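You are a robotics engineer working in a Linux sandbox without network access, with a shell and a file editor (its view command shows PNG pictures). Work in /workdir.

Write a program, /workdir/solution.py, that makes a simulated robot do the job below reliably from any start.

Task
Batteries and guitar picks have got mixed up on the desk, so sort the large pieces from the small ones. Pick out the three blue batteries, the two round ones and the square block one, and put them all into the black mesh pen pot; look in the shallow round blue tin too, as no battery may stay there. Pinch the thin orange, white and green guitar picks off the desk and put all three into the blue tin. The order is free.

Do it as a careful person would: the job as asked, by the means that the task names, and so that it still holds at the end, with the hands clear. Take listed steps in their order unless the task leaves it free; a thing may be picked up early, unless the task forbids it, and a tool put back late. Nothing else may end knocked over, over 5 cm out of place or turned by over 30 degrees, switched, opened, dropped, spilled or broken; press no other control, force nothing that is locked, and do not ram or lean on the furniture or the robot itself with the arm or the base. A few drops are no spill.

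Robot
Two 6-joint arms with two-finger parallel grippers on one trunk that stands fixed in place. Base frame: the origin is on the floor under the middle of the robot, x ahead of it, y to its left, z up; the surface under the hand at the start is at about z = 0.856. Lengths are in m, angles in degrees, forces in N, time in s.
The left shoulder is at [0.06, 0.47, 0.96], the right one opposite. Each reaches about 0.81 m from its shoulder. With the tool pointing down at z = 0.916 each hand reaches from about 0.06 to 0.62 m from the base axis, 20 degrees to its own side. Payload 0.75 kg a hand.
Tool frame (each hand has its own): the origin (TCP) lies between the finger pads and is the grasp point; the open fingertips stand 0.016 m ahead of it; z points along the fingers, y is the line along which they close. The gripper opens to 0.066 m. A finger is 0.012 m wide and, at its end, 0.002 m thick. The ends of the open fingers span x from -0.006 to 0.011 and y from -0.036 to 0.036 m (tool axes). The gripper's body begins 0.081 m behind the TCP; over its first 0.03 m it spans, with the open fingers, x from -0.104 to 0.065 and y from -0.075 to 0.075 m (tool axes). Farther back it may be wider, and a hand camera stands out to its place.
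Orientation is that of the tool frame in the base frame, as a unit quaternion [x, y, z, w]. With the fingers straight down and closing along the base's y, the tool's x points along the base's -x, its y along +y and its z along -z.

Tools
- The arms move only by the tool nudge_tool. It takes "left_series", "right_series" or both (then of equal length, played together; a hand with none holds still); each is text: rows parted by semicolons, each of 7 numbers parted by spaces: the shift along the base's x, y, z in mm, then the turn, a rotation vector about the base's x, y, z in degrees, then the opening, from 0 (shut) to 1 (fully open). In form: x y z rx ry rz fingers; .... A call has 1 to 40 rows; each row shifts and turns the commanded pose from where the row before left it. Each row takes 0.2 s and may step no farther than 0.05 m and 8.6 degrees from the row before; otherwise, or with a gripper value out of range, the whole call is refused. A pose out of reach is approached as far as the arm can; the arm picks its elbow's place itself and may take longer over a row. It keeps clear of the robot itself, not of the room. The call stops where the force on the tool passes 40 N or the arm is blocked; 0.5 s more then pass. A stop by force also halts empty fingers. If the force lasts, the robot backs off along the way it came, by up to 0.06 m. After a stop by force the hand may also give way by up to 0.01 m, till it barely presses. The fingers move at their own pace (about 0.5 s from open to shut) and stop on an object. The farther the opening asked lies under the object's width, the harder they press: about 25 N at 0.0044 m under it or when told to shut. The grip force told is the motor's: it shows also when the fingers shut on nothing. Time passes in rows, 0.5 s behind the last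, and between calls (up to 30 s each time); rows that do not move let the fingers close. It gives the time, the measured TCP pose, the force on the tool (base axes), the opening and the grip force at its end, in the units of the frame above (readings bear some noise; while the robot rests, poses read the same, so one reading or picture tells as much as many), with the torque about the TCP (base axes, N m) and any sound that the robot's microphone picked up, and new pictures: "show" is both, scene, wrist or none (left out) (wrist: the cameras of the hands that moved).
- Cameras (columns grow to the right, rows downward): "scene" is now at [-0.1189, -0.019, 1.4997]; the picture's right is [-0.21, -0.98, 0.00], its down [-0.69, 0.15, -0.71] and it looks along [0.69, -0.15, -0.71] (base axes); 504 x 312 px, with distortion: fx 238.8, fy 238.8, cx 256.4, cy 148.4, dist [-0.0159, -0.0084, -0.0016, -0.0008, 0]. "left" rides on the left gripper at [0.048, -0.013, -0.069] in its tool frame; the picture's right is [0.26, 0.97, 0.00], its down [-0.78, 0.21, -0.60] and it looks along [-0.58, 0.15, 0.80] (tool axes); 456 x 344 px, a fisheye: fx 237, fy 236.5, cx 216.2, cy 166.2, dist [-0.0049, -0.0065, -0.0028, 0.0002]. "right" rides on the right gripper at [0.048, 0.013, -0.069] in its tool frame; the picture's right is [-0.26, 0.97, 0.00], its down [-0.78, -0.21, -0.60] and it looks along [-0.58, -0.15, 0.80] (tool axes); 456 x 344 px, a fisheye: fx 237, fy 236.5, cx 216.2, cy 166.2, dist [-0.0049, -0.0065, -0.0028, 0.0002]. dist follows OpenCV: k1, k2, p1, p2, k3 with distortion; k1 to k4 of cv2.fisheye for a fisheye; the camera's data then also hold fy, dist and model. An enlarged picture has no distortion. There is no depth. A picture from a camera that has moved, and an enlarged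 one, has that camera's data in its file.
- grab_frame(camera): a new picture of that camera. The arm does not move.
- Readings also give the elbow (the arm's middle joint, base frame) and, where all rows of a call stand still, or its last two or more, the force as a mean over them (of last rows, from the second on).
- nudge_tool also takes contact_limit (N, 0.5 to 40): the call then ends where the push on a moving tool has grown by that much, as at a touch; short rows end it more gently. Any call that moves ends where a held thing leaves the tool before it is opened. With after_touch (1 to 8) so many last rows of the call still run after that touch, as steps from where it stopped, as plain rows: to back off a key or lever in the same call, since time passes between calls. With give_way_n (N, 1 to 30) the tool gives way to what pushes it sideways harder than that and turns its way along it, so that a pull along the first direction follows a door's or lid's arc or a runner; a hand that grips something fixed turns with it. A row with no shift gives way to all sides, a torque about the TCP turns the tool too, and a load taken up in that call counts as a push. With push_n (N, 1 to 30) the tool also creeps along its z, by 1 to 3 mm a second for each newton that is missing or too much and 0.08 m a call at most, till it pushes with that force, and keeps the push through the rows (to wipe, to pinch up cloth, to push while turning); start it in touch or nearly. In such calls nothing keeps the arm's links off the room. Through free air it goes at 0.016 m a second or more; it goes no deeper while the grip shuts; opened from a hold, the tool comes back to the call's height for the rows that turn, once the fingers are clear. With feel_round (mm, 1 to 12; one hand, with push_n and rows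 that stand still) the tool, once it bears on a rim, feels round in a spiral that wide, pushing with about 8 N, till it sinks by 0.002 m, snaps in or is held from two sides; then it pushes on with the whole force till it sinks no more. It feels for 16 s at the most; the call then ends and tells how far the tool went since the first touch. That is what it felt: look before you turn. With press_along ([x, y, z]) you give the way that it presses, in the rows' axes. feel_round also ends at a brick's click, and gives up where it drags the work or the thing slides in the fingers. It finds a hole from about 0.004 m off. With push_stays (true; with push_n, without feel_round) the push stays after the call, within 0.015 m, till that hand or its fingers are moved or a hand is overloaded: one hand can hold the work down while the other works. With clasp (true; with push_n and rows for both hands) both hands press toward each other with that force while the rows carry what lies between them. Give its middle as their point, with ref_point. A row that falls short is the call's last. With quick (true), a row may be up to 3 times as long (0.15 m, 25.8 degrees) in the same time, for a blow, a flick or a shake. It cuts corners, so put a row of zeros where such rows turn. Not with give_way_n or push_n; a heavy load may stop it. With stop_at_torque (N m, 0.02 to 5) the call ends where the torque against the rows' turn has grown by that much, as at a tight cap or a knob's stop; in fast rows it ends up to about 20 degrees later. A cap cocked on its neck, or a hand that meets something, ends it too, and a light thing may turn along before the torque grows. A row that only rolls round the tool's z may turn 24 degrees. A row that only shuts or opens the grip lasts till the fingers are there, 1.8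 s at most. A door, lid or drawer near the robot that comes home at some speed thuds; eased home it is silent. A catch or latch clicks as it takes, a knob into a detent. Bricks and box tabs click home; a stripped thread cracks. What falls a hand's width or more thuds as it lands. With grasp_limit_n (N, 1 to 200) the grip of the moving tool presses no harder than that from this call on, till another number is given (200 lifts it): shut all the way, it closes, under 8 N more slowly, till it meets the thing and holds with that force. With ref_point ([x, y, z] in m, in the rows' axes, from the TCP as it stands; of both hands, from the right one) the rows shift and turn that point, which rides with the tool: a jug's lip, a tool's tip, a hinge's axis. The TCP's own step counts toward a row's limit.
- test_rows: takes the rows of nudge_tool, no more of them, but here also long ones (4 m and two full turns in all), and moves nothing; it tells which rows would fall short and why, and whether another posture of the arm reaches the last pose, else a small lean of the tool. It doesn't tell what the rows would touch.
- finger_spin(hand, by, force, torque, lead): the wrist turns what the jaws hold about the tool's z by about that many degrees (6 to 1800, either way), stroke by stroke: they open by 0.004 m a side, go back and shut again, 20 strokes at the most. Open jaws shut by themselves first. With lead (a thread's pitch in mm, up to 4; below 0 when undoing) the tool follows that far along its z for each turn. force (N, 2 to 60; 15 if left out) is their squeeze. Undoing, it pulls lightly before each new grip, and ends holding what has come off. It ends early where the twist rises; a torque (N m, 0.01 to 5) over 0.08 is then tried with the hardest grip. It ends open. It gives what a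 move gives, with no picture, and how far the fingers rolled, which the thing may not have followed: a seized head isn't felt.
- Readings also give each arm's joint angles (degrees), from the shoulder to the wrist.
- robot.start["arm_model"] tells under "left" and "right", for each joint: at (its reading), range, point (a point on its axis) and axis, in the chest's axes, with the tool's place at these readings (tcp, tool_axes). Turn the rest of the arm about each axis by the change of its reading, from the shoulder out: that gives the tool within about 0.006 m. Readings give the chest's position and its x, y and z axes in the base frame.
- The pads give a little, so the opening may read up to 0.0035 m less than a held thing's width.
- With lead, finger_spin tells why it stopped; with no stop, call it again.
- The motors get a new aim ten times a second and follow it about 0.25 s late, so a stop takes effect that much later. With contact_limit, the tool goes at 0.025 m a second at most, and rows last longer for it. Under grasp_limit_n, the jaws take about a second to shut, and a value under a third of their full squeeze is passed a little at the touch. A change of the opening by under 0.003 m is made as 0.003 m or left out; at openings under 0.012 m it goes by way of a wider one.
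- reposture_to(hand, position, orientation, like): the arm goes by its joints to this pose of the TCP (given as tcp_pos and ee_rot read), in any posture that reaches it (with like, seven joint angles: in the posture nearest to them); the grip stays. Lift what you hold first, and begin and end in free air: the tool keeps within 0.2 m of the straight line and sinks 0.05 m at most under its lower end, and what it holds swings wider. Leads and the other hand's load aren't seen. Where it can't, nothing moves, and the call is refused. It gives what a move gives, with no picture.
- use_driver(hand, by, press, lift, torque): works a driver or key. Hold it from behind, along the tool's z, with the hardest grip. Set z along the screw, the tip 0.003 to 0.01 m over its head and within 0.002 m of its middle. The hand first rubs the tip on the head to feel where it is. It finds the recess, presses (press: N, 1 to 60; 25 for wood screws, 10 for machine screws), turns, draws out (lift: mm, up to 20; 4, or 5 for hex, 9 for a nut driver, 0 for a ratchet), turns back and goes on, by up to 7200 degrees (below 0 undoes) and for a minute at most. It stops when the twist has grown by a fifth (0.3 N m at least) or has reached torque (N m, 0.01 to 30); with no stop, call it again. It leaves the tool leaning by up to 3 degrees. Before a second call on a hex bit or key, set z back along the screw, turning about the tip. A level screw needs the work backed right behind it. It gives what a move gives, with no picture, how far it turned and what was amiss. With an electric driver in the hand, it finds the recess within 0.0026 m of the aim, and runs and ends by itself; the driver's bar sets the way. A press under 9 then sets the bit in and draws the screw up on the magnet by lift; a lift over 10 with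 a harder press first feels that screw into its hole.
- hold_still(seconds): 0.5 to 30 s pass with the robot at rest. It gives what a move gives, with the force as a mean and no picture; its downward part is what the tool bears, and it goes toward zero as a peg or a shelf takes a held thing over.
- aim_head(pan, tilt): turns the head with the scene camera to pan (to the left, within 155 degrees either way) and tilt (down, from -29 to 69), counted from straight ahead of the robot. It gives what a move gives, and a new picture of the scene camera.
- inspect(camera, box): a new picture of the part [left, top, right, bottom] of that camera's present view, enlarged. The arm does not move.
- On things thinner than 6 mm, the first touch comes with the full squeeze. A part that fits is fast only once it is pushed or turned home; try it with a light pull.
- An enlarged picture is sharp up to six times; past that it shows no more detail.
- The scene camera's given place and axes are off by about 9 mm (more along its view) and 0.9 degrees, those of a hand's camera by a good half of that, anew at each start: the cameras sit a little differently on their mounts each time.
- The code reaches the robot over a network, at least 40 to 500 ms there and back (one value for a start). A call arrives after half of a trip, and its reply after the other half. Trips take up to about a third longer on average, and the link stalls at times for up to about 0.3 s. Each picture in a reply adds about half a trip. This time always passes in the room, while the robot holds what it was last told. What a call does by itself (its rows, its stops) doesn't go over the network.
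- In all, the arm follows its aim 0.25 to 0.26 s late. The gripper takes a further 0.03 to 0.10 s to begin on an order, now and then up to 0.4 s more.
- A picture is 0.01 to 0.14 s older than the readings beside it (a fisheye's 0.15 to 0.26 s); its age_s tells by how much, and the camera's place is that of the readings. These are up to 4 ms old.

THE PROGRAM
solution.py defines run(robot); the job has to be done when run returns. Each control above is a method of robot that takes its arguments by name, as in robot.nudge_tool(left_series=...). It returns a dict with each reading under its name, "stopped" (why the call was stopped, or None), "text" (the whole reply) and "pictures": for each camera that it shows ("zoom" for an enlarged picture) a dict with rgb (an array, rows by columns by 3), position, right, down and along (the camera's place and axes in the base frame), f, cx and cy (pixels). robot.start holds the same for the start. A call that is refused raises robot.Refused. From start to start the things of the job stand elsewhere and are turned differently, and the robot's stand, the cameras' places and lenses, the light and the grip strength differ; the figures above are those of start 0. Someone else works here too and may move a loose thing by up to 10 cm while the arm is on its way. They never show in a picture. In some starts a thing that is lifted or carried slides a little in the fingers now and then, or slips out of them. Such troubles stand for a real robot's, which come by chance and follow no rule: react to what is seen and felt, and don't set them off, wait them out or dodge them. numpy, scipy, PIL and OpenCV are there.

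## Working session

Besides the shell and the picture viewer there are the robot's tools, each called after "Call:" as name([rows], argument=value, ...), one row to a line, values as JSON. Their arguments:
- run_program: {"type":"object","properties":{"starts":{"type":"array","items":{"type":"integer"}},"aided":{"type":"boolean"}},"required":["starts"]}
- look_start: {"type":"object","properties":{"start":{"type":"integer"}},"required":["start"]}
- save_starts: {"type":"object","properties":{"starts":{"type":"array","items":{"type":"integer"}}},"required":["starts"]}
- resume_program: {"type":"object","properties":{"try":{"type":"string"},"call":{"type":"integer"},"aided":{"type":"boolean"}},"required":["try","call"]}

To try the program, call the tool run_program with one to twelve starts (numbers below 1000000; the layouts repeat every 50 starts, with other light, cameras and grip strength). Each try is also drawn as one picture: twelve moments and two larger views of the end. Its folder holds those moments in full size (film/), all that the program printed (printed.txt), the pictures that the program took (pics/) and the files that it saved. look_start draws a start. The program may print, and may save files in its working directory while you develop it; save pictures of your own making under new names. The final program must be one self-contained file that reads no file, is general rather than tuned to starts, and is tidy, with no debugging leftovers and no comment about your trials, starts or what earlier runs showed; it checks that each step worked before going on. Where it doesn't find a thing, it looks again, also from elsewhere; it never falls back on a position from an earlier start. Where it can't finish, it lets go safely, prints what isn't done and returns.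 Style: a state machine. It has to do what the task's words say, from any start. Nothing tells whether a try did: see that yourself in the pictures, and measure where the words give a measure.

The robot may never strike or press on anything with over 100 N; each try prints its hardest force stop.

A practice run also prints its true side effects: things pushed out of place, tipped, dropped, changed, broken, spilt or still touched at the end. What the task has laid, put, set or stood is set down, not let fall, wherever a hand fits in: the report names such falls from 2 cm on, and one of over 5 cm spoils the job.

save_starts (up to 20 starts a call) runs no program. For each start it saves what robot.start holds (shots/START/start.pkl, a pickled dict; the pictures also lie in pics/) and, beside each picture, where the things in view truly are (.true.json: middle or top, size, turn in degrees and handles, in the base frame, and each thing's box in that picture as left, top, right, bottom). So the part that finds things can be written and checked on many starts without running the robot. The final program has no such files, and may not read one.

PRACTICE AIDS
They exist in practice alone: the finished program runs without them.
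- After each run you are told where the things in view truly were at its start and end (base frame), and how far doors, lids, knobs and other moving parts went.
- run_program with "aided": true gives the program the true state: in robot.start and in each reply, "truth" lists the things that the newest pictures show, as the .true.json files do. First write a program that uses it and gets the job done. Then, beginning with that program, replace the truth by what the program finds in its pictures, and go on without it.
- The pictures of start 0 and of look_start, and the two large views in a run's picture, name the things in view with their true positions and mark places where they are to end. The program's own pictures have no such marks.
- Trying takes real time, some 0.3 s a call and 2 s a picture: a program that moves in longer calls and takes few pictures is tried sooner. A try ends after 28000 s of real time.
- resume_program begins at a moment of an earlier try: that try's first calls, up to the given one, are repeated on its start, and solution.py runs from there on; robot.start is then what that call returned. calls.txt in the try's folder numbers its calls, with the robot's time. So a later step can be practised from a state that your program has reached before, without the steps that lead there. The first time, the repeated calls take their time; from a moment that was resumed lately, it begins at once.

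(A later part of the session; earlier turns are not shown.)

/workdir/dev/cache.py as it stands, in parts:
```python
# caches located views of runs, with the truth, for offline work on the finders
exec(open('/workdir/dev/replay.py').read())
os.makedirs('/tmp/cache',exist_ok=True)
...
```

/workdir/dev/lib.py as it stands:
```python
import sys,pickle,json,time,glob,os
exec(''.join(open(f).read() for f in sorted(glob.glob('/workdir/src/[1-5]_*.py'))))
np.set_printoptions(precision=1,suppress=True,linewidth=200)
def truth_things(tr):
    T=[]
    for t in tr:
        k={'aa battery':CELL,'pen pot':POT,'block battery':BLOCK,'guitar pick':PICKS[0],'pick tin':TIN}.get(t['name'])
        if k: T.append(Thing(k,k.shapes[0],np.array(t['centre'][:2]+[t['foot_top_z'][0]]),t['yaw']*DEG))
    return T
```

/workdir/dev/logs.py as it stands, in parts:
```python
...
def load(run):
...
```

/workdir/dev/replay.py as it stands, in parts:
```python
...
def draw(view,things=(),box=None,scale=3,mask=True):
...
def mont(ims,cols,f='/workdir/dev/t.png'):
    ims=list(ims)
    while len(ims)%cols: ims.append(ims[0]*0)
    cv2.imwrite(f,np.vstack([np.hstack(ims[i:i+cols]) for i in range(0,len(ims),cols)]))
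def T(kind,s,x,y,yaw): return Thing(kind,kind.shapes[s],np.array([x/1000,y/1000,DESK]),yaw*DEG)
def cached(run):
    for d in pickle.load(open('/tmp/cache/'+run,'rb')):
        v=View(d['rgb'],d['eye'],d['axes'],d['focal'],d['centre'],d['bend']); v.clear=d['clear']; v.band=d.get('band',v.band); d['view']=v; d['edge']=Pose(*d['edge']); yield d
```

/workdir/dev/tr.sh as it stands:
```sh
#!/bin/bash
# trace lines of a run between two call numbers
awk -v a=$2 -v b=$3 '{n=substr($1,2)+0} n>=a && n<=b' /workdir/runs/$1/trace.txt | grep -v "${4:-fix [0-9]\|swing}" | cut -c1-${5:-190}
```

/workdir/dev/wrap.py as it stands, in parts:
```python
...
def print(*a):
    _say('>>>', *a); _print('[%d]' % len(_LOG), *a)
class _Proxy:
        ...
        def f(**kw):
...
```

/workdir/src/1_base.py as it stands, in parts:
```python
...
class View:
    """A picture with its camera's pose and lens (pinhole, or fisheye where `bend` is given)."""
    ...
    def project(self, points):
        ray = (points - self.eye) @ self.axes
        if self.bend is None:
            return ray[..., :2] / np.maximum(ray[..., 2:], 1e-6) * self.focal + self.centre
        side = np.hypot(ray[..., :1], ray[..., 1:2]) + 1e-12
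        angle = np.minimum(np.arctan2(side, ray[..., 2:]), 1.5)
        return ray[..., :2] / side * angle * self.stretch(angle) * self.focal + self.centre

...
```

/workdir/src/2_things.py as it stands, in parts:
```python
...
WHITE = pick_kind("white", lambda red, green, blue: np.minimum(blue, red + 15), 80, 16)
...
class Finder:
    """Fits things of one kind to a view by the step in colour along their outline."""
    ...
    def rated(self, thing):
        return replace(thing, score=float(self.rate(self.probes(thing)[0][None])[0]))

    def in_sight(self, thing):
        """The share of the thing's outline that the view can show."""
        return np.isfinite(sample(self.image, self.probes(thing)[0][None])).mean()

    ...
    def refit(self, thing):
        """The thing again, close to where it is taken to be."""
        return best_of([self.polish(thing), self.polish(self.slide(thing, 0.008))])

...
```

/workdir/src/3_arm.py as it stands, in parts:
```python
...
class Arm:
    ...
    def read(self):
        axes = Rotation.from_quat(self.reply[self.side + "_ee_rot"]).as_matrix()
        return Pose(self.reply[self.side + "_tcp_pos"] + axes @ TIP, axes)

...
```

Call:
run_program(starts=[24,25,26,27,28,29,65,50,53,57], aided=true)

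```text
start 24: the program ran to its end; ended at 513 s after 189 calls; force stops 0; side effects: none; picture: runs/028_start24/film.png
truly, at the start (base frame, m): aa battery middle [0.43, -0.05, 0.867], turned -90.0 degrees; pen pot middle [0.545, -0.05, 0.905], turned -90.0 degrees; aa battery middle [0.443, -0.197, 0.863], turned 3.0 degrees; block battery middle [0.456, 0.039, 0.88], turned -135.0 degrees; guitar pick middle [0.409, 0.142, 0.857], turned 132.0 degrees; pick tin middle [0.43, -0.05, 0.867], turned -90.0 degrees; guitar pick middle [0.412, -0.305, 0.857], turned 99.0 degrees; guitar pick middle [0.381, -0.191, 0.857], turned -115.0 degrees; patch cable plug middle [0.613, -0.12, 0.862], turned 180.0 degrees; patch cable plug middle [0.613, -0.075, 0.862], turned -180.0 degrees; left click button middle [0.621, 0.047, 0.876], slid to -0.0 (shut 0.0, open 0.001); number pad comma key middle [0.594, 0.224, 0.873], slid to -0.0 (shut 0.0, open 0.003); right click button middle [0.626, 0.011, 0.876], slid to -0.0 (shut 0.0, open 0.001); number pad dot key middle [0.594, 0.243, 0.873], slid to -0.0 (shut 0.0, open 0.003)
truly, at the end (base frame, m): aa battery middle [0.529, -0.045, 0.867], turned -106.0 degrees; pen pot middle [0.546, -0.05, 0.905], turned -90.0 degrees; aa battery middle [0.555, -0.052, 0.867], turned 89.0 degrees; block battery middle [0.541, -0.05, 0.883], turned 108.0 degrees; guitar pick middle [0.438, -0.067, 0.861], turned -21.0 degrees; pick tin middle [0.431, -0.05, 0.867], turned -90.0 degrees; guitar pick middle [0.422, -0.055, 0.862], turned -22.0 degrees; guitar pick middle [0.431, -0.045, 0.861], turned -19.0 degrees; right Alt key middle [0.589, 0.44, 0.873], slid to -0.0 (shut 0.0, open 0.003); Space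 key middle [0.587, 0.51, 0.873], slid to -0.0 (shut 0.0, open 0.003); Sys key middle [0.589, 0.416, 0.873], slid to -0.0 (shut 0.0, open 0.003); Alt key middle [0.585, 0.581, 0.873], slid to -0.0 (shut 0.0, open 0.003); right Shift key middle [0.609, 0.384, 0.873], slid to -0.0 (shut 0.0, open 0.003); Fn key middle [0.584, 0.604, 0.873], slid to -0.0 (shut 0.0, open 0.003); Ctrl key middle [0.584, 0.628, 0.873], slid to -0.0 (shut 0.0, open 0.003); Enter key middle [0.628, 0.379, 0.873], slid to -0.0 (shut 0.0, open 0.003)
truly, parts that move: left click button slides from 0 (shut) to 1 (open) mm: -0 at the start, -0 to -0 on the way, -0 at the end; number pad comma key slides from 0 (shut) to 3 (open) mm: -0 at the start, -0 to -0 on the way, -0 at the end; right click button slides from 0 (shut) to 1 (open) mm: -0 at the start, -0 to -0 on the way, -0 at the end; number pad dot key slides from 0 (shut) to 3 (open) mm: -0 at the start, -0 to -0 on the way, -0 at the end; Space key slides from 0 (shut) to 3 (open) mm: -0 at the start, -0 to -0 on the way, -0 at the end; right Alt key slides from 0 (shut) to 3 (open) mm: -0 at the start, -0 to -0 on the way, -0 at the end; Sys key slides from 0 (shut) to 3 (open) mm: -0 at the start, -0 to -0 on the way, -0 at the end; talk button slides from 0 (shut) to 2 (open) mm: -0 at the start, -0 to -0 on the way, -0 at the end
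[189] The batteries are in the pen pot and the picks are in the tin.
pr SU + + + as SU as P as as as P as s s P ch SU ch fi t=513 cpu=37

start 25: the program ran to its end; ended at 564 s after 199 calls; force stops 0; side effects: none; picture: runs/028_start25/film.png
truly, at the start (base frame, m): aa battery middle [0.43, 0.0, 0.867], turned -90.0 degrees; pen pot middle [0.545, 0.0, 0.905], turned -90.0 degrees; aa battery middle [0.317, -0.177, 0.863], turned -71.0 degrees; block battery middle [0.416, 0.148, 0.88], turned -162.0 degrees; guitar pick middle [0.467, 0.102, 0.857], turned -84.0 degrees; pick tin middle [0.43, 0.0, 0.867], turned -90.0 degrees; guitar pick middle [0.506, -0.157, 0.857], turned 156.0 degrees; guitar pick middle [0.377, -0.118, 0.857], turned 24.0 degrees; left click button middle [0.621, 0.097, 0.876], slid to -0.0 (shut 0.0, open 0.001); right click button middle [0.626, 0.061, 0.876], slid to -0.0 (shut 0.0, open 0.001)
truly, at the end (base frame, m): aa battery middle [0.559, 0.011, 0.867], turned -46.0 degrees; pen pot middle [0.544, -0.002, 0.905], turned -90.0 degrees; aa battery middle [0.526, -0.002, 0.867], turned -90.0 degrees; block battery middle [0.547, -0.009, 0.876], turned -172.0 degrees; guitar pick middle [0.417, -0.003, 0.861], turned -153.0 degrees; pick tin middle [0.43, 0.0, 0.867], turned -90.0 degrees; guitar pick middle [0.441, 0.003, 0.862], turned -18.0 degrees; guitar pick middle [0.43, 0.003, 0.861], turned -17.0 degrees; Space key middle [0.587, 0.56, 0.873], slid to -0.0 (shut 0.0, open 0.003); right Shift key middle [0.609, 0.434, 0.873], slid to -0.0 (shut 0.0, open 0.003); Enter key middle [0.628, 0.429, 0.873], slid to -0.0 (shut 0.0, open 0.003); number pad 0 key middle [0.593, 0.321,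 0.873], slid to -0.0 (shut 0.0, open 0.003); computer keyboard middle [0.633, 0.478, 0.863], turned -89.0 degrees; number pad dot key middle [0.594, 0.293, 0.873], slid to -0.0 (shut 0.0, open 0.003); number pad 2 key middle [0.612, 0.312, 0.873], slid to -0.0 (shut 0.0, open 0.003); number pad 4 key middle [0.631, 0.331, 0.873], slid to -0.0 (shut 0.0, open 0.003)
truly, parts that move: left click button slides from 0 (shut) to 1 (open) mm: -0 at the start, -0 to -0 on the way, -0 at the end; right click button slides from 0 (shut) to 1 (open) mm: -0 at the start, -0 to -0 on the way, -0 at the end; Space key slides from 0 (shut) to 3 (open) mm: -0 at the start, -0 to -0 on the way, -0 at the end; right Shift key slides from 0 (shut) to 3 (open) mm: -0 at the start, -0 to -0 on the way, -0 at the end; N key slides from 0 (shut) to 3 (open) mm: -0 at the start, -0 to -0 on the way, -0 at the end; B key slides from 0 (shut) to 3 (open) mm: -0 at the start, -0 to -0 on the way, -0 at the end; V key slides from 0 (shut) to 3 (open) mm: -0 at the start, -0 to -0 on the way, -0 at the end; Enter key slides from 0 (shut) to 3 (open) mm: -0 at the start, -0 to -0 on the way, -0 at the end
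[199] The batteries are in the pen pot and the picks are in the tin.
pr SU + + + as SU as s P as s s P as s s P ch SU ch fi t=562 cpu=37

start 26: the program ran to its end; ended at 529 s after 179 calls; force stops 0; side effects: none; picture: runs/028_start26/film.png
truly, at the start (base frame, m): aa battery middle [0.43, 0.0, 0.867], turned -90.0 degrees; pen pot middle [0.545, 0.0, 0.905], turned -90.0 degrees; aa battery middle [0.422, -0.188, 0.863], turned -34.0 degrees; block battery middle [0.382, 0.105, 0.88], turned -1.0 degrees; guitar pick middle [0.436, 0.207, 0.857], turned 145.0 degrees; pick tin middle [0.43, 0.0, 0.867], turned -90.0 degrees; guitar pick middle [0.347, -0.132, 0.857], turned -147.0 degrees; guitar pick middle [0.57, -0.23, 0.857], turned 157.0 degrees; desk down button middle [0.296, -0.135, 0.819], slid to -0.0 (shut 0.0, open 0.002); desk up button middle [0.296, -0.118, 0.819], slid to -0.0 (shut 0.0, open 0.002); desk 2 button middle [0.296, -0.101, 0.819], slid to -0.0 (shut 0.0, open 0.002); desk 1 button middle [0.296, -0.084, 0.819], slid to -0.0 (shut 0.0, open 0.002); left click button middle [0.621, 0.097, 0.876], slid to -0.0 (shut 0.0, open 0.001); right click button middle [0.626, 0.061, 0.876], slid to -0.0 (shut 0.0, open 0.001)
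truly, at the end (base frame, m): aa battery middle [0.547, 0.016, 0.867], turned -6.0 degrees; pen pot middle [0.545, -0.002, 0.905], turned -91.0 degrees; aa battery middle [0.55, 0.001, 0.867], turned -6.0 degrees; block battery middle [0.554, -0.015, 0.894], turned -57.0 degrees; guitar pick middle [0.426, -0.006, 0.861], turned -156.0 degrees; pick tin middle [0.433, 0.0, 0.867], turned -90.0 degrees; guitar pick middle [0.438, 0.006, 0.861], turned -18.0 degrees; guitar pick middle [0.445, 0.002, 0.863], turned -14.0 degrees; right Alt key middle [0.589, 0.489, 0.873], slid to -0.0 (shut 0.0, open 0.003); Sys key middle [0.589, 0.466, 0.873], slid to -0.0 (shut 0.0, open 0.003); Menu key middle [0.59, 0.442, 0.873], slid to -0.0 (shut 0.0, open 0.003); right Ctrl key middle [0.591, 0.419, 0.873], slid to -0.0 (shut 0.0, open 0.003); Space key middle [0.587, 0.56, 0.873], slid to -0.0 (shut 0.0, open 0.003); Left key middle [0.591, 0.392, 0.873], slid to -0.0 (shut 0.0, open 0.003); right Shift key middle [0.609, 0.434, 0.873], slid to -0.0 (shut 0.0, open 0.003); Right key middle [0.592, 0.355, 0.873], slid to -0.0 (shut 0.0, open 0.003)
truly, parts that move: desk down button slides from 0 (shut) to 2 (open) mm: -0 at the start, -0 to -0 on the way, -0 at the end; desk up button slides from 0 (shut) to 2 (open) mm: -0 at the start, -0 to -0 on the way, -0 at the end; desk 2 button slides from 0 (shut) to 2 (open) mm: -0 at the start, -0 to -0 on the way, -0 at the end; desk 1 button slides from 0 (shut) to 2 (open) mm: -0 at the start, -0 to -0 on the way, -0 at the end; left click button slides from 0 (shut) to 1 (open) mm: -0 at the start, -0 to -0 on the way, -0 at the end; right click button slides from 0 (shut) to 1 (open) mm: -0 at the start, -0 to -0 on the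 way, -0 at the end; right Alt key slides from 0 (shut) to 3 (open) mm: -0 at the start, -0 to -0 on the way, -0 at the end; Sys key slides from 0 (shut) to 3 (open) mm: -0 at the start, -0 to -0 on the way, -0 at the end
[179] The batteries are in the pen pot and the picks are in the tin.
pr SU + + + as s P as s s P as s s P ch SU ch fi t=527 cpu=33

start 27: the program ran to its end; ended at 541 s after 193 calls; force stops 0; side effects: none; picture: runs/028_start27/film.png
truly, at the start (base frame, m): aa battery middle [0.43, 0.05, 0.867], turned -90.0 degrees; pen pot middle [0.545, 0.05, 0.905], turned -90.0 degrees; aa battery middle [0.437, -0.198, 0.863], turned 66.0 degrees; block battery middle [0.507, 0.249, 0.88], turned 160.0 degrees; guitar pick middle [0.457, 0.244, 0.857], turned 137.0 degrees; pick tin middle [0.43, 0.05, 0.867], turned -90.0 degrees; guitar pick middle [0.496, -0.066, 0.857], turned -146.0 degrees; guitar pick middle [0.538, -0.12, 0.857], turned -76.0 degrees; left click button middle [0.621, 0.147, 0.876], slid to -0.0 (shut 0.0, open 0.001)
truly, at the end (base frame, m): aa battery middle [0.53, 0.044, 0.867], turned -69.0 degrees; pen pot middle [0.548, 0.051, 0.905], turned -89.0 degrees; aa battery middle [0.555, 0.069, 0.867], turned -23.0 degrees; block battery middle [0.561, 0.048, 0.885], turned 130.0 degrees; guitar pick middle [0.431, 0.046, 0.861], turned -166.0 degrees; pick tin middle [0.43, 0.05, 0.867], turned -90.0 degrees; guitar pick middle [0.441, 0.054, 0.862], turned -17.0 degrees; guitar pick middle [0.418, 0.05, 0.861], turned -12.0 degrees; right Shift key middle [0.609, 0.484, 0.873], slid to -0.0 (shut 0.0, open 0.003); number pad 0 key middle [0.593, 0.371, 0.873], slid to -0.0 (shut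 0.0, open 0.003); Space key middle [0.587, 0.61, 0.873], slid to -0.0 (shut 0.0, open 0.003); Enter key middle [0.628, 0.479, 0.873], slid to -0.0 (shut 0.0, open 0.003); computer keyboard middle [0.633, 0.528, 0.863], turned -89.0 degrees; Shift key middle [0.603, 0.719, 0.873], slid to -0.0 (shut 0.0, open 0.003); number pad minus key middle [0.67, 0.326, 0.873], slid to -0.0 (shut 0.0, open 0.003); upper equaliser high knob middle [0.795, 0.493, 1.094], turned to 0.0 degrees (shut -135.0, open 135.0)
truly, parts that move: left click button slides from 0 (shut) to 1 (open) mm: -0 at the start, -0 to -0 on the way, -0 at the end; right Shift key slides from 0 (shut) to 3 (open) mm: -0 at the start, -0 to -0 on the way, -0 at the end; number pad 0 key slides from 0 (shut) to 3 (open) mm: -0 at the start, -0 to -0 on the way, -0 at the end; Space key slides from 0 (shut) to 3 (open) mm: -0 at the start, -0 to -0 on the way, -0 at the end; Enter key slides from 0 (shut) to 3 (open) mm: -0 at the start, -0 to -0 on the way, -0 at the end; Shift key slides from 0 (shut) to 3 (open) mm: -0 at the start, -0 to -0 on the way, -0 at the end; upper equaliser cut knob turns from -135 (shut) to 135 (open) degrees: -68 at the start, -68 to -68 on the way, -68 at the end; upper equaliser high knob turns from -135 (shut) to 135 (open) degrees: 0 at the start, 0 to 0 on the way, 0 at the end
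[193] The batteries are in the pen pot and the picks are in the tin.
pr SU + + + as s s P as s SU as P as s s P ch SU ch fi t=540 cpu=38

start 28: the program ran to its end; ended at 594 s after 219 calls; force stops 0; side effects: none; picture: runs/028_start28/film.png
truly, at the start (base frame, m): aa battery middle [0.43, 0.0, 0.867], turned -90.0 degrees; pen pot middle [0.545, 0.0, 0.905], turned -90.0 degrees; aa battery middle [0.352, -0.162, 0.863], turned -124.0 degrees; block battery middle [0.368, 0.126, 0.88], turned 98.0 degrees; guitar pick middle [0.464, 0.086, 0.857], turned 86.0 degrees; pick tin middle [0.43, 0.0, 0.867], turned -90.0 degrees; guitar pick middle [0.476, -0.106, 0.857], turned -98.0 degrees; guitar pick middle [0.451, -0.217, 0.857], turned 77.0 degrees; desk down button middle [0.296, -0.135, 0.819], slid to -0.0 (shut 0.0, open 0.002); left click button middle [0.621, 0.097, 0.876], slid to -0.0 (shut 0.0, open 0.001); right click button middle [0.626, 0.061, 0.876], slid to -0.0 (shut 0.0, open 0.001)
truly, at the end (base frame, m): aa battery middle [0.557, 0.014, 0.867], turned -41.0 degrees; pen pot middle [0.544, 0.0, 0.905], turned -89.0 degrees; aa battery middle [0.558, -0.016, 0.875], turned -137.0 degrees; block battery middle [0.535, 0.004, 0.884], turned 164.0 degrees; guitar pick middle [0.434, 0.014, 0.861], turned -153.0 degrees; pick tin middle [0.437, -0.001, 0.867], turned -90.0 degrees; guitar pick middle [0.446, 0.004, 0.862], turned -22.0 degrees; guitar pick middle [0.438, -0.008, 0.861], turned -158.0 degrees; Space key middle [0.587, 0.56, 0.873], slid to -0.0 (shut 0.0, open 0.003); right Shift key middle [0.609, 0.434, 0.873], slid to -0.0 (shut 0.0, open 0.003); Enter key middle [0.628, 0.429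, 0.873], slid to -0.0 (shut 0.0, open 0.003); computer keyboard middle [0.633, 0.478, 0.863], turned -88.0 degrees; number pad 0 key middle [0.593, 0.321, 0.873], slid to -0.0 (shut 0.0, open 0.003); backslash key middle [0.647, 0.423, 0.873], slid to -0.0 (shut 0.0, open 0.003); Shift key middle [0.603, 0.669, 0.873], slid to -0.0 (shut 0.0, open 0.003); Back key middle [0.666, 0.428, 0.873], slid to -0.0 (shut 0.0, open 0.003)
truly, parts that move: desk down button slides from 0 (shut) to 2 (open) mm: -0 at the start, -0 to -0 on the way, -0 at the end; left click button slides from 0 (shut) to 1 (open) mm: -0 at the start, -0 to -0 on the way, -0 at the end; right click button slides from 0 (shut) to 1 (open) mm: -0 at the start, -0 to -0 on the way, -0 at the end; Space key slides from 0 (shut) to 3 (open) mm: -0 at the start, -0 to -0 on the way, -0 at the end; right Shift key slides from 0 (shut) to 3 (open) mm: -0 at the start, -0 to -0 on the way, -0 at the end; Enter key slides from 0 (shut) to 3 (open) mm: -0 at the start, -0 to -0 on the way, -0 at the end; number pad 0 key slides from 0 (shut) to 3 (open) mm: -0 at the start, -0 to -0 on the way, -0 at the end; backslash key slides from 0 (shut) to 3 (open) mm: -0 at the start, -0 to -0 on the way, -0 at the end
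[219] The batteries are in the pen pot and the picks are in the tin.
pr SU + + + as s SU as s P as s s P as SU as SU as P ch SU ch fi t=593 cpu=46

start 29: the program ran to its end; ended at 597 s after 200 calls; force stops 0; side effects: none; picture: runs/028_start29/film.png
truly, at the start (base frame, m): aa battery middle [0.43, -0.05, 0.867], turned -90.0 degrees; pen pot middle [0.545, -0.05, 0.905], turned -90.0 degrees; aa battery middle [0.579, -0.209, 0.863], turned 166.0 degrees; block battery middle [0.472, 0.192, 0.88], turned 67.0 degrees; guitar pick middle [0.495, 0.08, 0.857], turned 15.0 degrees; pick tin middle [0.43, -0.05, 0.867], turned -90.0 degrees; guitar pick middle [0.421, -0.291, 0.857], turned 85.0 degrees; guitar pick middle [0.491, -0.272, 0.857], turned 102.0 degrees; left click button middle [0.621, 0.047, 0.876], slid to -0.0 (shut 0.0, open 0.001); patch cable plug middle [0.613, -0.12, 0.862], turned 180.0 degrees; right click button middle [0.626, 0.011, 0.876], slid to -0.0 (shut 0.0, open 0.001); number pad comma key middle [0.594, 0.224, 0.873], slid to -0.0 (shut 0.0, open 0.003)
truly, at the end (base frame, m): aa battery middle [0.538, -0.067, 0.867], turned -26.0 degrees; pen pot middle [0.546, -0.05, 0.905], turned -90.0 degrees; aa battery middle [0.541, -0.033, 0.867], turned 23.0 degrees; block battery middle [0.555, -0.043, 0.878], turned 34.0 degrees; guitar pick middle [0.436, -0.061, 0.862], turned -159.0 degrees; pick tin middle [0.438, -0.049, 0.867], turned -90.0 degrees; guitar pick middle [0.438, -0.042, 0.861], turned -13.0 degrees; guitar pick middle [0.449, -0.056, 0.861], turned -39.0 degrees; right Alt key middle [0.589, 0.44, 0.873], slid to -0.0 (shut 0.0, open 0.003); Space key middle [0.587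, 0.51, 0.873], slid to -0.0 (shut 0.0, open 0.003); Menu key middle [0.59, 0.393, 0.873], slid to -0.0 (shut 0.0, open 0.003); right Ctrl key middle [0.591, 0.369, 0.873], slid to -0.0 (shut 0.0, open 0.003); Alt key middle [0.585, 0.581, 0.873], slid to -0.0 (shut 0.0, open 0.003); right Shift key middle [0.609, 0.384, 0.873], slid to -0.0 (shut 0.0, open 0.003); talk button middle [0.417, 0.741, 0.894], slid to -0.0 (shut 0.0, open 0.002); Fn key middle [0.584, 0.604, 0.873], slid to -0.0 (shut 0.0, open 0.003)
truly, parts that move: left click button slides from 0 (shut) to 1 (open) mm: -0 at the start, -0 to -0 on the way, -0 at the end; right click button slides from 0 (shut) to 1 (open) mm: -0 at the start, -0 to -0 on the way, -0 at the end; number pad comma key slides from 0 (shut) to 3 (open) mm: -0 at the start, -0 to -0 on the way, -0 at the end; Space key slides from 0 (shut) to 3 (open) mm: -0 at the start, -0 to -0 on the way, -0 at the end; right Alt key slides from 0 (shut) to 3 (open) mm: -0 at the start, -0 to -0 on the way, -0 at the end; Menu key slides from 0 (shut) to 3 (open) mm: -0 at the start, -0 to -0 on the way, -0 at the end; talk button slides from 0 (shut) to 2 (open) mm: -0 at the start, -0 to -0 on the way, -0 at the end; right Ctrl key slides from 0 (shut) to 3 (open) mm: -0 at the start, -0 to -0 on the way, -0 at the end
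[200] The batteries are in the pen pot and the picks are in the tin.
pr SU + + + as SU as s as P as s s P as s s P ch SU ch fi t=595 cpu=39

start 65: the program ran to its end; ended at 492 s after 188 calls; force stops 0; side effects: none; picture: runs/028_start65/film.png
truly, at the start (base frame, m): aa battery middle [0.43, 0.0, 0.867], turned -90.0 degrees; pen pot middle [0.545, 0.0, 0.905], turned -90.0 degrees; aa battery middle [0.451, -0.242, 0.863], turned -29.0 degrees; block battery middle [0.558, 0.203, 0.88], turned -10.0 degrees; guitar pick middle [0.363, 0.134, 0.857], turned -6.0 degrees; pick tin middle [0.43, 0.0, 0.867], turned -90.0 degrees; guitar pick middle [0.338, -0.117, 0.857], turned -166.0 degrees; guitar pick middle [0.484, -0.106, 0.857], turned 31.0 degrees; patch cable plug middle [0.613, -0.07, 0.862], turned 180.0 degrees; left click button middle [0.621, 0.097, 0.876], slid to -0.0 (shut 0.0, open 0.001); right click button middle [0.626, 0.061, 0.876], slid to -0.0 (shut 0.0, open 0.001); patch cable plug middle [0.613, -0.025, 0.862], turned -180.0 degrees
truly, at the end (base frame, m): aa battery middle [0.537, -0.016, 0.867], turned -29.0 degrees; pen pot middle [0.546, 0.0, 0.905], turned -90.0 degrees; aa battery middle [0.543, 0.019, 0.867], turned 10.0 degrees; block battery middle [0.563, -0.002, 0.884], turned -23.0 degrees; guitar pick middle [0.437, -0.003, 0.862], turned -161.0 degrees; pick tin middle [0.432, 0.003, 0.867], turned -90.0 degrees; guitar pick middle [0.429, 0.01, 0.861], turned -100.0 degrees; guitar pick middle [0.434, 0.012, 0.863], turned -9.0 degrees; right Alt key middle [0.589, 0.49, 0.873], slid to -0.0 (shut 0.0, open 0.003); Sys key middle [0.589, 0.466, 0.873], slid to -0.0 (shut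 0.0, open 0.003); Menu key middle [0.59, 0.443, 0.873], slid to -0.0 (shut 0.0, open 0.003); right Ctrl key middle [0.591, 0.419, 0.873], slid to -0.0 (shut 0.0, open 0.003); Space key middle [0.587, 0.56, 0.873], slid to -0.0 (shut 0.0, open 0.003); right Shift key middle [0.609, 0.434, 0.873], slid to -0.0 (shut 0.0, open 0.003); Alt key middle [0.585, 0.631, 0.873], slid to -0.0 (shut 0.0, open 0.003); Enter key middle [0.628, 0.429, 0.873], slid to -0.0 (shut 0.0, open 0.003)
truly, parts that move: left click button slides from 0 (shut) to 1 (open) mm: -0 at the start, -0 to -0 on the way, -0 at the end; right click button slides from 0 (shut) to 1 (open) mm: -0 at the start, -0 to -0 on the way, -0 at the end; right Alt key slides from 0 (shut) to 3 (open) mm: -0 at the start, -0 to -0 on the way, -0 at the end; Sys key slides from 0 (shut) to 3 (open) mm: -0 at the start, -0 to -0 on the way, -0 at the end; Menu key slides from 0 (shut) to 3 (open) mm: -0 at the start, -0 to -0 on the way, -0 at the end; right Ctrl key slides from 0 (shut) to 3 (open) mm: -0 at the start, -0 to -0 on the way, -0 at the end; Space key slides from 0 (shut) to 3 (open) mm: -0 at the start, -0 to -0 on the way, -0 at the end; right Shift key slides from 0 (shut) to 3 (open) mm: -0 at the start, -0 to -0 on the way, -0 at the end
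[103] Trouble: the right hand has lost its load.
[188] The batteries are in the pen pot and the picks are in the tin.
pr SU + + + as s P! RECOVER SU as s P as s SU as P ch SU ch fi t=491 cpu=39

start 50: the program ran to its end; ended at 651 s after 231 calls; force stops 0; side effects: none; picture: runs/028_start50/film.png
truly, at the start (base frame, m): aa battery middle [0.43, 0.0, 0.867], turned -90.0 degrees; pen pot middle [0.545, 0.0, 0.905], turned -90.0 degrees; aa battery middle [0.591, -0.163, 0.863], turned 68.0 degrees; block battery middle [0.429, 0.226, 0.88], turned 32.0 degrees; guitar pick middle [0.41, 0.142, 0.857], turned 144.0 degrees; pick tin middle [0.43, 0.0, 0.867], turned -90.0 degrees; guitar pick middle [0.374, -0.119, 0.857], turned 153.0 degrees; guitar pick middle [0.423, -0.235, 0.857], turned 34.0 degrees; left click button middle [0.621, 0.097, 0.876], slid to -0.0 (shut 0.0, open 0.001); right click button middle [0.626, 0.061, 0.876], slid to -0.0 (shut 0.0, open 0.001); patch cable plug middle [0.613, -0.07, 0.862], turned 180.0 degrees
truly, at the end (base frame, m): aa battery middle [0.541, -0.005, 0.867], turned -35.0 degrees; pen pot middle [0.543, 0.0, 0.905], turned -90.0 degrees; aa battery middle [0.559, -0.009, 0.879], turned 48.0 degrees; block battery middle [0.545, 0.007, 0.879], turned -40.0 degrees; guitar pick middle [0.435, 0.022, 0.861], turned -160.0 degrees; pick tin middle [0.432, 0.0, 0.867], turned -90.0 degrees; guitar pick middle [0.431, -0.007, 0.861], turned -160.0 degrees; guitar pick middle [0.418, 0.002, 0.861], turned -18.0 degrees; Sys key middle [0.589, 0.466, 0.873], slid to -0.0 (shut 0.0, open 0.003); Menu key middle [0.59, 0.443, 0.873], slid to -0.0 (shut 0.0, open 0.003); right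 Ctrl key middle [0.591, 0.419, 0.873], slid to -0.0 (shut 0.0, open 0.003); Space key middle [0.587, 0.56, 0.873], slid to -0.0 (shut 0.0, open 0.003); right Shift key middle [0.609, 0.434, 0.873], slid to -0.0 (shut 0.0, open 0.003); Enter key middle [0.628, 0.429, 0.873], slid to -0.0 (shut 0.0, open 0.003); Alt key middle [0.585, 0.631, 0.873], slid to -0.0 (shut 0.0, open 0.003); number pad 0 key middle [0.593, 0.321, 0.873], slid to -0.0 (shut 0.0, open 0.003)
truly, parts that move: left click button slides from 0 (shut) to 1 (open) mm: -0 at the start, -0 to -0 on the way, -0 at the end; right click button slides from 0 (shut) to 1 (open) mm: -0 at the start, -0 to -0 on the way, -0 at the end; Sys key slides from 0 (shut) to 3 (open) mm: -0 at the start, -0 to -0 on the way, -0 at the end; Menu key slides from 0 (shut) to 3 (open) mm: -0 at the start, -0 to -0 on the way, -0 at the end; right Ctrl key slides from 0 (shut) to 3 (open) mm: -0 at the start, -0 to -0 on the way, -0 at the end; Space key slides from 0 (shut) to 3 (open) mm: -0 at the start, -0 to -0 on the way, -0 at the end; Down key slides from 0 (shut) to 3 (open) mm: -0 at the start, -0 to -0 on the way, -0 at the end; right Shift key slides from 0 (shut) to 3 (open) mm: -0 at the start, -0 to -0 on the way, -0 at the end
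[231] The batteries are in the pen pot and the picks are in the tin.
pr SU + + + as as s ch pi SU ch pi SU ch pi SU P as s s P as s s P ch SU ch fi t=650 cpu=45

start 53: the program ran to its end; ended at 491 s after 185 calls; force stops 0; side effects: none; picture: runs/028_start53/film.png
truly, at the start (base frame, m): aa battery middle [0.43, 0.0, 0.867], turned -90.0 degrees; pen pot middle [0.545, 0.0, 0.905], turned -90.0 degrees; aa battery middle [0.392, -0.221, 0.863], turned 97.0 degrees; block battery middle [0.458, 0.204, 0.88], turned 165.0 degrees; guitar pick middle [0.335, 0.117, 0.857], turned 155.0 degrees; pick tin middle [0.43, 0.0, 0.867], turned -90.0 degrees; guitar pick middle [0.379, -0.116, 0.857], turned -114.0 degrees; guitar pick middle [0.477, -0.246, 0.857], turned -132.0 degrees; left click button middle [0.621, 0.097, 0.876], slid to -0.0 (shut 0.0, open 0.001); patch cable plug middle [0.613, -0.07, 0.862], turned 180.0 degrees; right click button middle [0.626, 0.061, 0.876], slid to -0.0 (shut 0.0, open 0.001)
truly, at the end (base frame, m): aa battery middle [0.533, -0.014, 0.867], turned -46.0 degrees; pen pot middle [0.548, 0.0, 0.905], turned -90.0 degrees; aa battery middle [0.537, 0.014, 0.875], turned 48.0 degrees; block battery middle [0.567, 0.005, 0.884], turned 130.0 degrees; guitar pick middle [0.433, -0.006, 0.861], turned -161.0 degrees; pick tin middle [0.43, 0.0, 0.867], turned -90.0 degrees; guitar pick middle [0.434, 0.003, 0.862], turned -14.0 degrees; guitar pick middle [0.419, -0.005, 0.862], turned -18.0 degrees; Space key middle [0.587, 0.56, 0.873], slid to -0.0 (shut 0.0, open 0.003); right Shift key middle [0.609, 0.434, 0.873], slid to -0.0 (shut 0.0, open 0.003); number pad 0 key middle [0.593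, 0.321, 0.873], slid to -0.0 (shut 0.0, open 0.003); Enter key middle [0.628, 0.429, 0.873], slid to -0.0 (shut 0.0, open 0.003); computer keyboard middle [0.633, 0.478, 0.863], turned -89.0 degrees; Shift key middle [0.603, 0.669, 0.873], slid to -0.0 (shut 0.0, open 0.003); upper equaliser high knob middle [0.795, 0.443, 1.094], turned to 0.0 degrees (shut -135.0, open 135.0); upper equaliser mid knob middle [0.795, 0.483, 1.094], turned to 0.0 degrees (shut -135.0, open 135.0)
truly, parts that move: left click button slides from 0 (shut) to 1 (open) mm: -0 at the start, -0 to -0 on the way, -0 at the end; right click button slides from 0 (shut) to 1 (open) mm: -0 at the start, -0 to -0 on the way, -0 at the end; Space key slides from 0 (shut) to 3 (open) mm: -0 at the start, -0 to -0 on the way, -0 at the end; right Shift key slides from 0 (shut) to 3 (open) mm: -0 at the start, -0 to -0 on the way, -0 at the end; Enter key slides from 0 (shut) to 3 (open) mm: -0 at the start, -0 to -0 on the way, -0 at the end; number pad 0 key slides from 0 (shut) to 3 (open) mm: -0 at the start, -0 to -0 on the way, -0 at the end; backslash key slides from 0 (shut) to 3 (open) mm: -0 at the start, -0 to -0 on the way, -0 at the end; Back key slides from 0 (shut) to 3 (open) mm: -0 at the start, -0 to -0 on the way, -0 at the end
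[185] The batteries are in the pen pot and the picks are in the tin.
pr SU + + + as s s P as SU as P as s s P ch SU ch fi t=491 cpu=36

start 57: the program ran to its end; ended at 610 s after 216 calls; force stops 0; side effects: none; picture: runs/028_start57/film.png
truly, at the start (base frame, m): aa battery middle [0.43, 0.0, 0.867], turned -90.0 degrees; pen pot middle [0.481, 0.124, 0.905], turned -3.0 degrees; aa battery middle [0.493, -0.295, 0.863], turned -97.0 degrees; block battery middle [0.44, 0.208, 0.88], turned 37.0 degrees; guitar pick middle [0.353, -0.014, 0.857], turned 40.0 degrees; pick tin middle [0.43, 0.0, 0.867], turned -90.0 degrees; guitar pick middle [0.333, -0.144, 0.857], turned 95.0 degrees; guitar pick middle [0.506, -0.137, 0.857], turned 163.0 degrees; left click button middle [0.621, 0.097, 0.876], slid to -0.0 (shut 0.0, open 0.001); right click button middle [0.626, 0.061, 0.876], slid to -0.0 (shut 0.0, open 0.001); patch cable plug middle [0.613, -0.025, 0.862], turned 180.0 degrees
truly, at the end (base frame, m): aa battery middle [0.478, 0.144, 0.867], turned 8.0 degrees; pen pot middle [0.48, 0.126, 0.905], turned -4.0 degrees; aa battery middle [0.486, 0.113, 0.867], turned -142.0 degrees; block battery middle [0.492, 0.129, 0.883], turned 5.0 degrees; guitar pick middle [0.425, 0.013, 0.862], turned -157.0 degrees; pick tin middle [0.431, 0.0, 0.867], turned -90.0 degrees; guitar pick middle [0.432, 0.001, 0.861], turned -17.0 degrees; guitar pick middle [0.424, -0.015, 0.862], turned -19.0 degrees; right Shift key middle [0.609, 0.434, 0.873], slid to -0.0 (shut 0.0, open 0.003); Space key middle [0.587, 0.56, 0.873], slid to -0.0 (shut 0.0, open 0.003); number pad 0 key middle [0.593, 0.321, 0.873], slid to -0.0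 (shut 0.0, open 0.003); Enter key middle [0.628, 0.429, 0.873], slid to -0.0 (shut 0.0, open 0.003); computer keyboard middle [0.633, 0.478, 0.863], turned -89.0 degrees; Back key middle [0.666, 0.428, 0.873], slid to -0.0 (shut 0.0, open 0.003); number pad equals key middle [0.632, 0.275, 0.873], slid to -0.0 (shut 0.0, open 0.003); Shift key middle [0.603, 0.669, 0.873], slid to -0.0 (shut 0.0, open 0.003)
truly, parts that move: left click button slides from 0 (shut) to 1 (open) mm: -0 at the start, -0 to -0 on the way, -0 at the end; right click button slides from 0 (shut) to 1 (open) mm: -0 at the start, -0 to -0 on the way, -0 at the end; Space key slides from 0 (shut) to 3 (open) mm: -0 at the start, -0 to -0 on the way, -0 at the end; right Shift key slides from 0 (shut) to 3 (open) mm: -0 at the start, -0 to -0 on the way, -0 at the end; Enter key slides from 0 (shut) to 3 (open) mm: -0 at the start, -0 to -0 on the way, -0 at the end; number pad 0 key slides from 0 (shut) to 3 (open) mm: -0 at the start, -0 to -0 on the way, -0 at the end; backslash key slides from 0 (shut) to 3 (open) mm: -0 at the start, -0 to -0 on the way, -0 at the end; number pad dot key slides from 0 (shut) to 3 (open) mm: -0 at the start, -0 to -0 on the way, -0 at the end
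[67] Trouble: the left hand has lost its load.
[216] The batteries are in the pen pot and the picks are in the tin.
pr SU + + ch ap gr! RECOVER SU ch ap gr SU + as s s s P as s s P as s s P ch SU ch fi t=608 cpu=45
```

```bash
cd /workdir && dev/tr.sh 028_start57 64 88 | grep -v "travel tip \[ *35\|edge" | cut -c1-170; cat > dev/track.py <<'EOF'
import sys; sys.path.insert(0,'/workdir/dev'); from logs import load
st,L=load(sys.argv[1]); name=sys.argv[2]; a,b=(int(x) for x in sys.argv[3:5]) if len(sys.argv)>3 else (0,9999)
last=None
for i,(n,k,r) in enumerate(L,1):
    if isinstance(r,str) or not r.get('truth') or not a<=i<=b: continue
    s=sorted({(*(round(x*1000) for x in t['centre']),t.get('turn',t.get('yaw'))) for t in r['truth'] if t['name']==name})
    if s!=last and s: print(i,s); last=s
EOF
python dev/track.py 028_start57 'block battery' 60 95; echo; python dev/track.py 027_start15 'block battery' 60 95; echo ----; dev/tr.sh 028_start65 96 104 | cut -c1-170;  python dev/track.py 028_start65 'guitar pick' 96 112
```

```text
[64]   l glide tip [449.5 231.7  34.9] err [-0.9  0.6 -1.1] rot [-0.  -0.3  0. ] F [2.2 0.5 6.7] w 40.0
[64]     seen block0(450.5,231.1,37;0.79) -> block0(450.5,231.1,41;0.94)
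[65]   l glide tip [450.8 231.4  28.3] err [0.3 0.3 0.3] rot [-0.1  0.1 -0.1] F [ 0.8 -0.3  6.3] w 40.0
[66]   fingers 0.0 -> 25.6
[67] STOPPED stopped in row 8 (left hand): the held thing left the tool; the commanded pose is now the measured one
[67] >>> Trouble: the left hand has lost its load.
[67] == RECOVER t=166
[68] == SURVEY t=168
[75]     ['pen p2(493.3,147.3,0;0.95)', 'tin0(443.3,17.2,0;0.89)', 'white0(341.7,-132.0,7;1.00)', 'orang0(362.2,4.5,312;0.99)', 'green0(521.2,-125.5,77;0.97)', 'block2(42
[75] == CHOOSE t=172
[75]     block2(422.1,264.9,114;0.96) left c1.6 lean20 roll0 st390 z8 op31 goal None over -98.9
[75] == APPROACH t=172
[76]   l travel tip [404.5 298.8 134.8] err [-4.6  4.2 -1.9] rot [-0.3  1.1  0.3] F [1.7 0.2 6.2] w 31.0
[76]     seen block1(426.1,266.6,113;0.69) -> block1(426.1,266.6,113;0.69)
[76]     seen pen p2(493.3,147.3,0;0.95) -> pen p2(493.3,144.6,0;0.98)
[76]     block1(426.1,266.6,113;0.69) left c0.0 lean20 roll0 st393 z5 op40 goal None over -98.7
[76] == GRASP t=181
[77]   l travel tip [424.9 266.5  64.3] err [-1.2 -0.  -0.7] rot [-0.   0.5 -0.1] F [1.1 0.3 7. ] w 40.0
[78]   l glide tip [425.6 265.   42.5] err [-0.5 -1.5 -2.5] rot [ 0.4  0.2 -0.2] F [-0.6  1.9  4.4] w 40.0
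[78]     seen block1(426.1,266.6,113;0.69) -> None
[79]   l glide tip [426.9 267.   42.5] err [ 0.9  0.5 -2.5] rot [-0.1  0.2 -0.4] F [10.6 -6.3 -4.8] w 40.0
[79] == SURVEY t=186
[86]     ['pen p2(493.3,147.3,0;0.95)', 'tin0(443.3,17.2,0;0.89)', 'white0(341.7,-132.3,8;1.00)', 'orang0(362.2,4.5,313;0.99)', 'block1(402.5,176.8,115;0.98)', 'green0(52
[86] == CHOOSE t=190
[86]     block1(402.5,176.8,115;0.98) left c2.4 lean20 roll0 st418 z5 op40 goal None over -73.5
[86] == APPROACH t=190
[87]   l travel tip [386.1 209.1 134.7] err [-2.3  2.  -2. ] rot [0.  0.2 0.6] F [1.6 0.2 6.8] w 40.0
[87]     seen block1(402.2,175.9,112;0.70) -> block1(402.2,175.9,112;0.70)
[87]     seen pen p2(493.3,147.3,0;0.95) -> unseen
[87]     seen tin0(443.3,17.2,0;0.89) -> unseen
[87]     block1(402.2,175.9,112;0.70) left c0.0 lean20 roll0 st421 z5 op40 goal None over -74.0
[87] == GRASP t=199
[88]   l travel tip [400.7 177.3  63.8] err [-1.5  1.4 -1.2] rot [ 0.  -0.1 -0. ] F [0.5 0.2 5.9] w 40.0
60 [(440, 208, 880, 37.0)]
66 [(441, 208, 880, 39.0)]
67 [(416, 244, 865, 23.0)]
78 [(392, 157, 865, 23.0)]
93 [(393, 157, 865, 23.0)]
94 [(393, 157, 901, 23.0)]
95 [(482, 125, 1014, 142.0)]

60 [(558, 203, 880, -10.0)]
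65 [(558, 202, 880, -11.0)]
66 [(547, 223, 865, 1.0)]
77 [(528, 171, 865, 1.0)]
92 [(527, 171, 865, 2.0)]
93 [(528, 171, 896, 3.0)]
94 [(516, 4, 1035, 134.0)]
95 [(547, -3, 996, 134.0)]
----
[96]   r glide tip [ 305.3 -191.     9.4] err [-0.6 -1.8 -0.1] rot [-0.2 -0.  -0.4] F [-1.7 -9.3  2.7] w 43.9
[97]   fingers 0.0 -> 0.0
[98]   r glide tip [ 330.2 -187.8   37.4] err [-0.8  1.5 -2.2] rot [0.  0.3 0.5] F [-2.2 -1.2 -9.5] w 0.0
[98]     lies white0(308.2,-189.9,172;0.98) -> white0(318.2,-194.9,161;0.43) over 0.4
[98] == CARRY t=247
[100]   r travel tip [432.1   2.   52.1] err [-0.6 -4.6 -6.8] rot [ 0.5  1.2 -0.4] F [3.3 3.3 5.9] w 0.0
[100]     seen tin0(431.5,3.0,0;0.92) -> tin0(432.5,2.5,0;0.92)
[100]     tin0(432.5,2.5,0;0.92) right c0.3 lean35 roll35 st508 z24 op21
[100] == RELEASE t=263
[101]   r travel tip [433.9   6.6  57.2] err [-1.1 -3.5 -5.7] rot [-0.5  0.9 -0.1] F [-13.9 -15.1  -1.8] w 0.0
[102]   r glide tip [432.6  10.9  52.4] err [-2.4  0.9 -0.5] rot [-0.1 -0.2  0.3] F [-1.2 -3.5  3.9] w 0.0
[102]     seen tin0(432.5,2.5,0;0.92) -> tin0(432.5,2.5,0;0.94)
[103] STOPPED stopped in row 7 (right hand): the held thing left the tool; the commanded pose is now the measured one
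[103] >>> Trouble: the right hand has lost its load.
[103] == RECOVER t=268
[104] == SURVEY t=270
96 [(304, -191, 857, -105.0), (363, 134, 857, -6.0), (484, -106, 857, 31.0)]
97 [(311, -191, 864, -105.0), (363, 134, 857, -6.0), (484, -106, 857, 31.0)]
98 [(334, -189, 890, -104.0), (363, 134, 857, -6.0), (484, -106, 857, 31.0)]
99 [(358, -120, 926, 77.0), (363, 134, 857, -6.0), (484, -106, 857, 31.0)]
100 [(363, 134, 857, -6.0), (432, 4, 900, -30.0), (484, -106, 857, 31.0)]
101 [(363, 134, 857, -6.0), (434, 10, 903, -30.0), (484, -106, 857, 31.0)]
102 [(363, 134, 857, -6.0), (433, 15, 898, -29.0), (484, -106, 857, 31.0)]
103 [(363, 134, 857, -6.0), (427, 7, 861, -100.0), (484, -106, 857, 31.0)]
```

```bash
cd /workdir && grep -n "== PINCH\|seen\|lies" runs/028_start50/trace.txt | awk -F'[][]' '$2>=85 && $2<=140' | cut -c1-150; echo ---; grep "\-> None" runs/027_start*/trace.txt runs/028_start*/trace.txt | sed 's/runs.//; s/.trace.txt//' | cut -c1-100
```

```text
168:[86]     lies white0(321.5,-10.0,146;0.99) -> white0(325.2,-8.5,144;1.00) over -11.6
169:[86]     seen pen p0(542.7,-4.4,0;0.89) -> unseen
170:[86]     seen tin0(427.5,-4.2,0;0.91) -> unseen
178:[88]     seen white0(325.2,-8.5,144;1.00) -> white0(325.4,-9.2,143;0.99)
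179:[88]     seen pen p0(542.7,-4.4,0;0.89) -> pen p0(538.5,-3.0,0;0.73)
180:[88]     seen tin0(427.5,-4.2,0;0.91) -> tin0(430.3,-3.4,0;0.75)
187:[90]     seen white0(325.4,-9.2,143;0.99) -> white0(325.7,-9.5,143;1.00)
192:[93]     lies white0(321.5,30.0,175;0.99) -> white0(323.2,28.7,173;1.00) over -6.4
193:[93]     seen pen p0(542.7,-4.4,0;0.89) -> unseen
194:[93]     seen tin0(427.5,-4.2,0;0.91) -> unseen
202:[95]     seen white0(323.2,28.7,173;1.00) -> white0(323.2,28.2,171;0.98)
207:[98]     lies white0(304.3,28.7,178;1.00) -> white0(307.6,29.2,179;1.00) over 9.4
208:[98]     seen tin0(427.5,-4.2,0;0.91) -> unseen
211:[98] == PINCH t=255
217:[101]     seen white0(307.6,29.2,179;1.00) -> white0(308.3,29.4,179;0.99)
220:[102]     seen white0(307.6,29.2,179;1.00) -> None
229:[111] == PINCH t=288
235:[114]     seen white0(307.3,29.5,176;1.00) -> white0(308.3,29.5,180;0.97)
238:[115]     seen white0(307.3,29.5,176;1.00) -> None
247:[124] == PINCH t=325
253:[127]     seen white0(307.3,29.5,176;1.00) -> white0(308.3,29.5,180;0.98)
256:[128]     seen white0(307.3,29.5,176;1.00) -> None
265:[137] == PINCH t=361
271:[140]     seen white0(307.3,29.5,177;1.00) -> white0(308.3,29.7,179;0.96)
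---
027_start15:[77]     seen block1(537.4,220.4,92;0.97) -> None
027_start15:[174]     seen pen p1(539.1,-0.9,0;0.96) -> None
027_start17:[116]     seen pen p2(543.9,2.7,0;0.94) -> None
027_start20:[77]     seen white0(364.8,-132.3,333;0.98) -> None
027_start20:[91]     seen pen p2(534.4,7.8,0;0.78) -> None
027_start20:[104]     seen pen p2(534.4,7.8,0;0.79) -> None
027_start20:[183]     seen pen p2(534.4,7.8,0;0.79) -> None
027_start23:[152]     seen pen p1(531.3,1.5,0;0.85) -> None
028_start24:[79]     seen pen p2(545.5,-50.5,0;0.92) -> None
028_start25:[85]     seen pen p0(545.4,-6.5,0;0.88) -> None
028_start27:[123]     seen pen p0(548.7,48.3,0;0.85) -> None
028_start28:[91]     seen pen p2(553.4,-13.1,0;0.89) -> None
028_start28:[170]     seen pen p2(550.8,-12.0,0;0.78) -> None
028_start28:[183]     seen pen p2(550.8,-12.0,0;0.78) -> None
028_start29:[81]     seen white0(421.0,-286.8,358;0.97) -> None
028_start50:[102]     seen white0(307.6,29.2,179;1.00) -> None
028_start50:[115]     seen white0(307.3,29.5,176;1.00) -> None
028_start50:[128]     seen white0(307.3,29.5,176;1.00) -> None
028_start53:[117]     seen pen p0(545.1,17.8,0;0.87) -> None
028_start57:[78]     seen block1(426.1,266.6,113;0.69) -> None
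028_start65:[152]     seen pen p0(547.6,2.0,0;0.73) -> None
```

```bash
cd /workdir && cat dev/cache.py | head -20; (python dev/cache.py 028_start50 027_start20 & python dev/cache.py 028_start29 028_start57; wait) >/dev/null 2>&1; cat > dev/v6.py <<'EOF'
exec(open('/workdir/dev/replay.py').read())
ims=[]
for run,call,t in (('028_start50',101,T(WHITE,0,307.6,29.2,179)),('028_start50',102,T(WHITE,0,307.6,29.2,179)),('027_start20',77,T(WHITE,0,364.8,-132.3,333)),('028_start29',81,T(WHITE,0,421,-286.8,358))):
    d=[d for d in cached(run) if d['call']==call][0]; v=d['view']
    F=Finder(v,WHITE,None,None,True); f=F.refit(t); print(run,call,f.score,F.in_sight(t),F.rated(t).score)
    ims.append(draw(v,[t],(v.project(t.place),60),3))
    g=np.nan_to_num(F.image); w=View(np.repeat(g[...,None],3,2)*1.5,v.eye,v.axes,v.focal,v.centre,v.bend); ims.append(draw(w,[],(v.project(t.place),60),3,False))
mont(ims,4)
EOF
python dev/v6.py
```

```text
# caches located views of runs, with the truth, for offline work on the finders
exec(open('/workdir/dev/replay.py').read())
os.makedirs('/tmp/cache',exist_ok=True)
for run in sys.argv[1:]:
    if os.path.exists('/tmp/cache/'+run): continue
    start,L=load(run); out=[]; truth={}
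    tr=[start.get('truth')]+[None if isinstance(r,str) else r.get('truth') for _,_,r in L]
    for i,k,o,v in views(run):
        d=o if k=='map' else o.desk
        out.append(dict(call=i,kind=k,rgb=v.rgb.round().astype(np.uint8),eye=v.eye,axes=v.axes,focal=v.focal,centre=v.centre,bend=v.bend,clear=v.clear,band=v.band,
            edge=tuple(d.edge),fix=None if k=='map' else (o.pairs and len(o.pairs[0])),truth=[t for x in (tr[i-5:i+1] if k=='map' else tr[i:i+1]) for t in (x or [])]))
    pickle.dump(out,open('/tmp/cache/'+run,'wb'))
028_start50 101 0.9879395167032877 0.6527777777777778 0.976336643613618
028_start50 102 0.12511138916015624 0.6527777777777778 0.07569043389682112
027_start20 77 0.42652368545532227 1.0 0.1828670303026835
028_start29 81 0.39443006969633554 0.9305555555555556 0.18102388603742733
```

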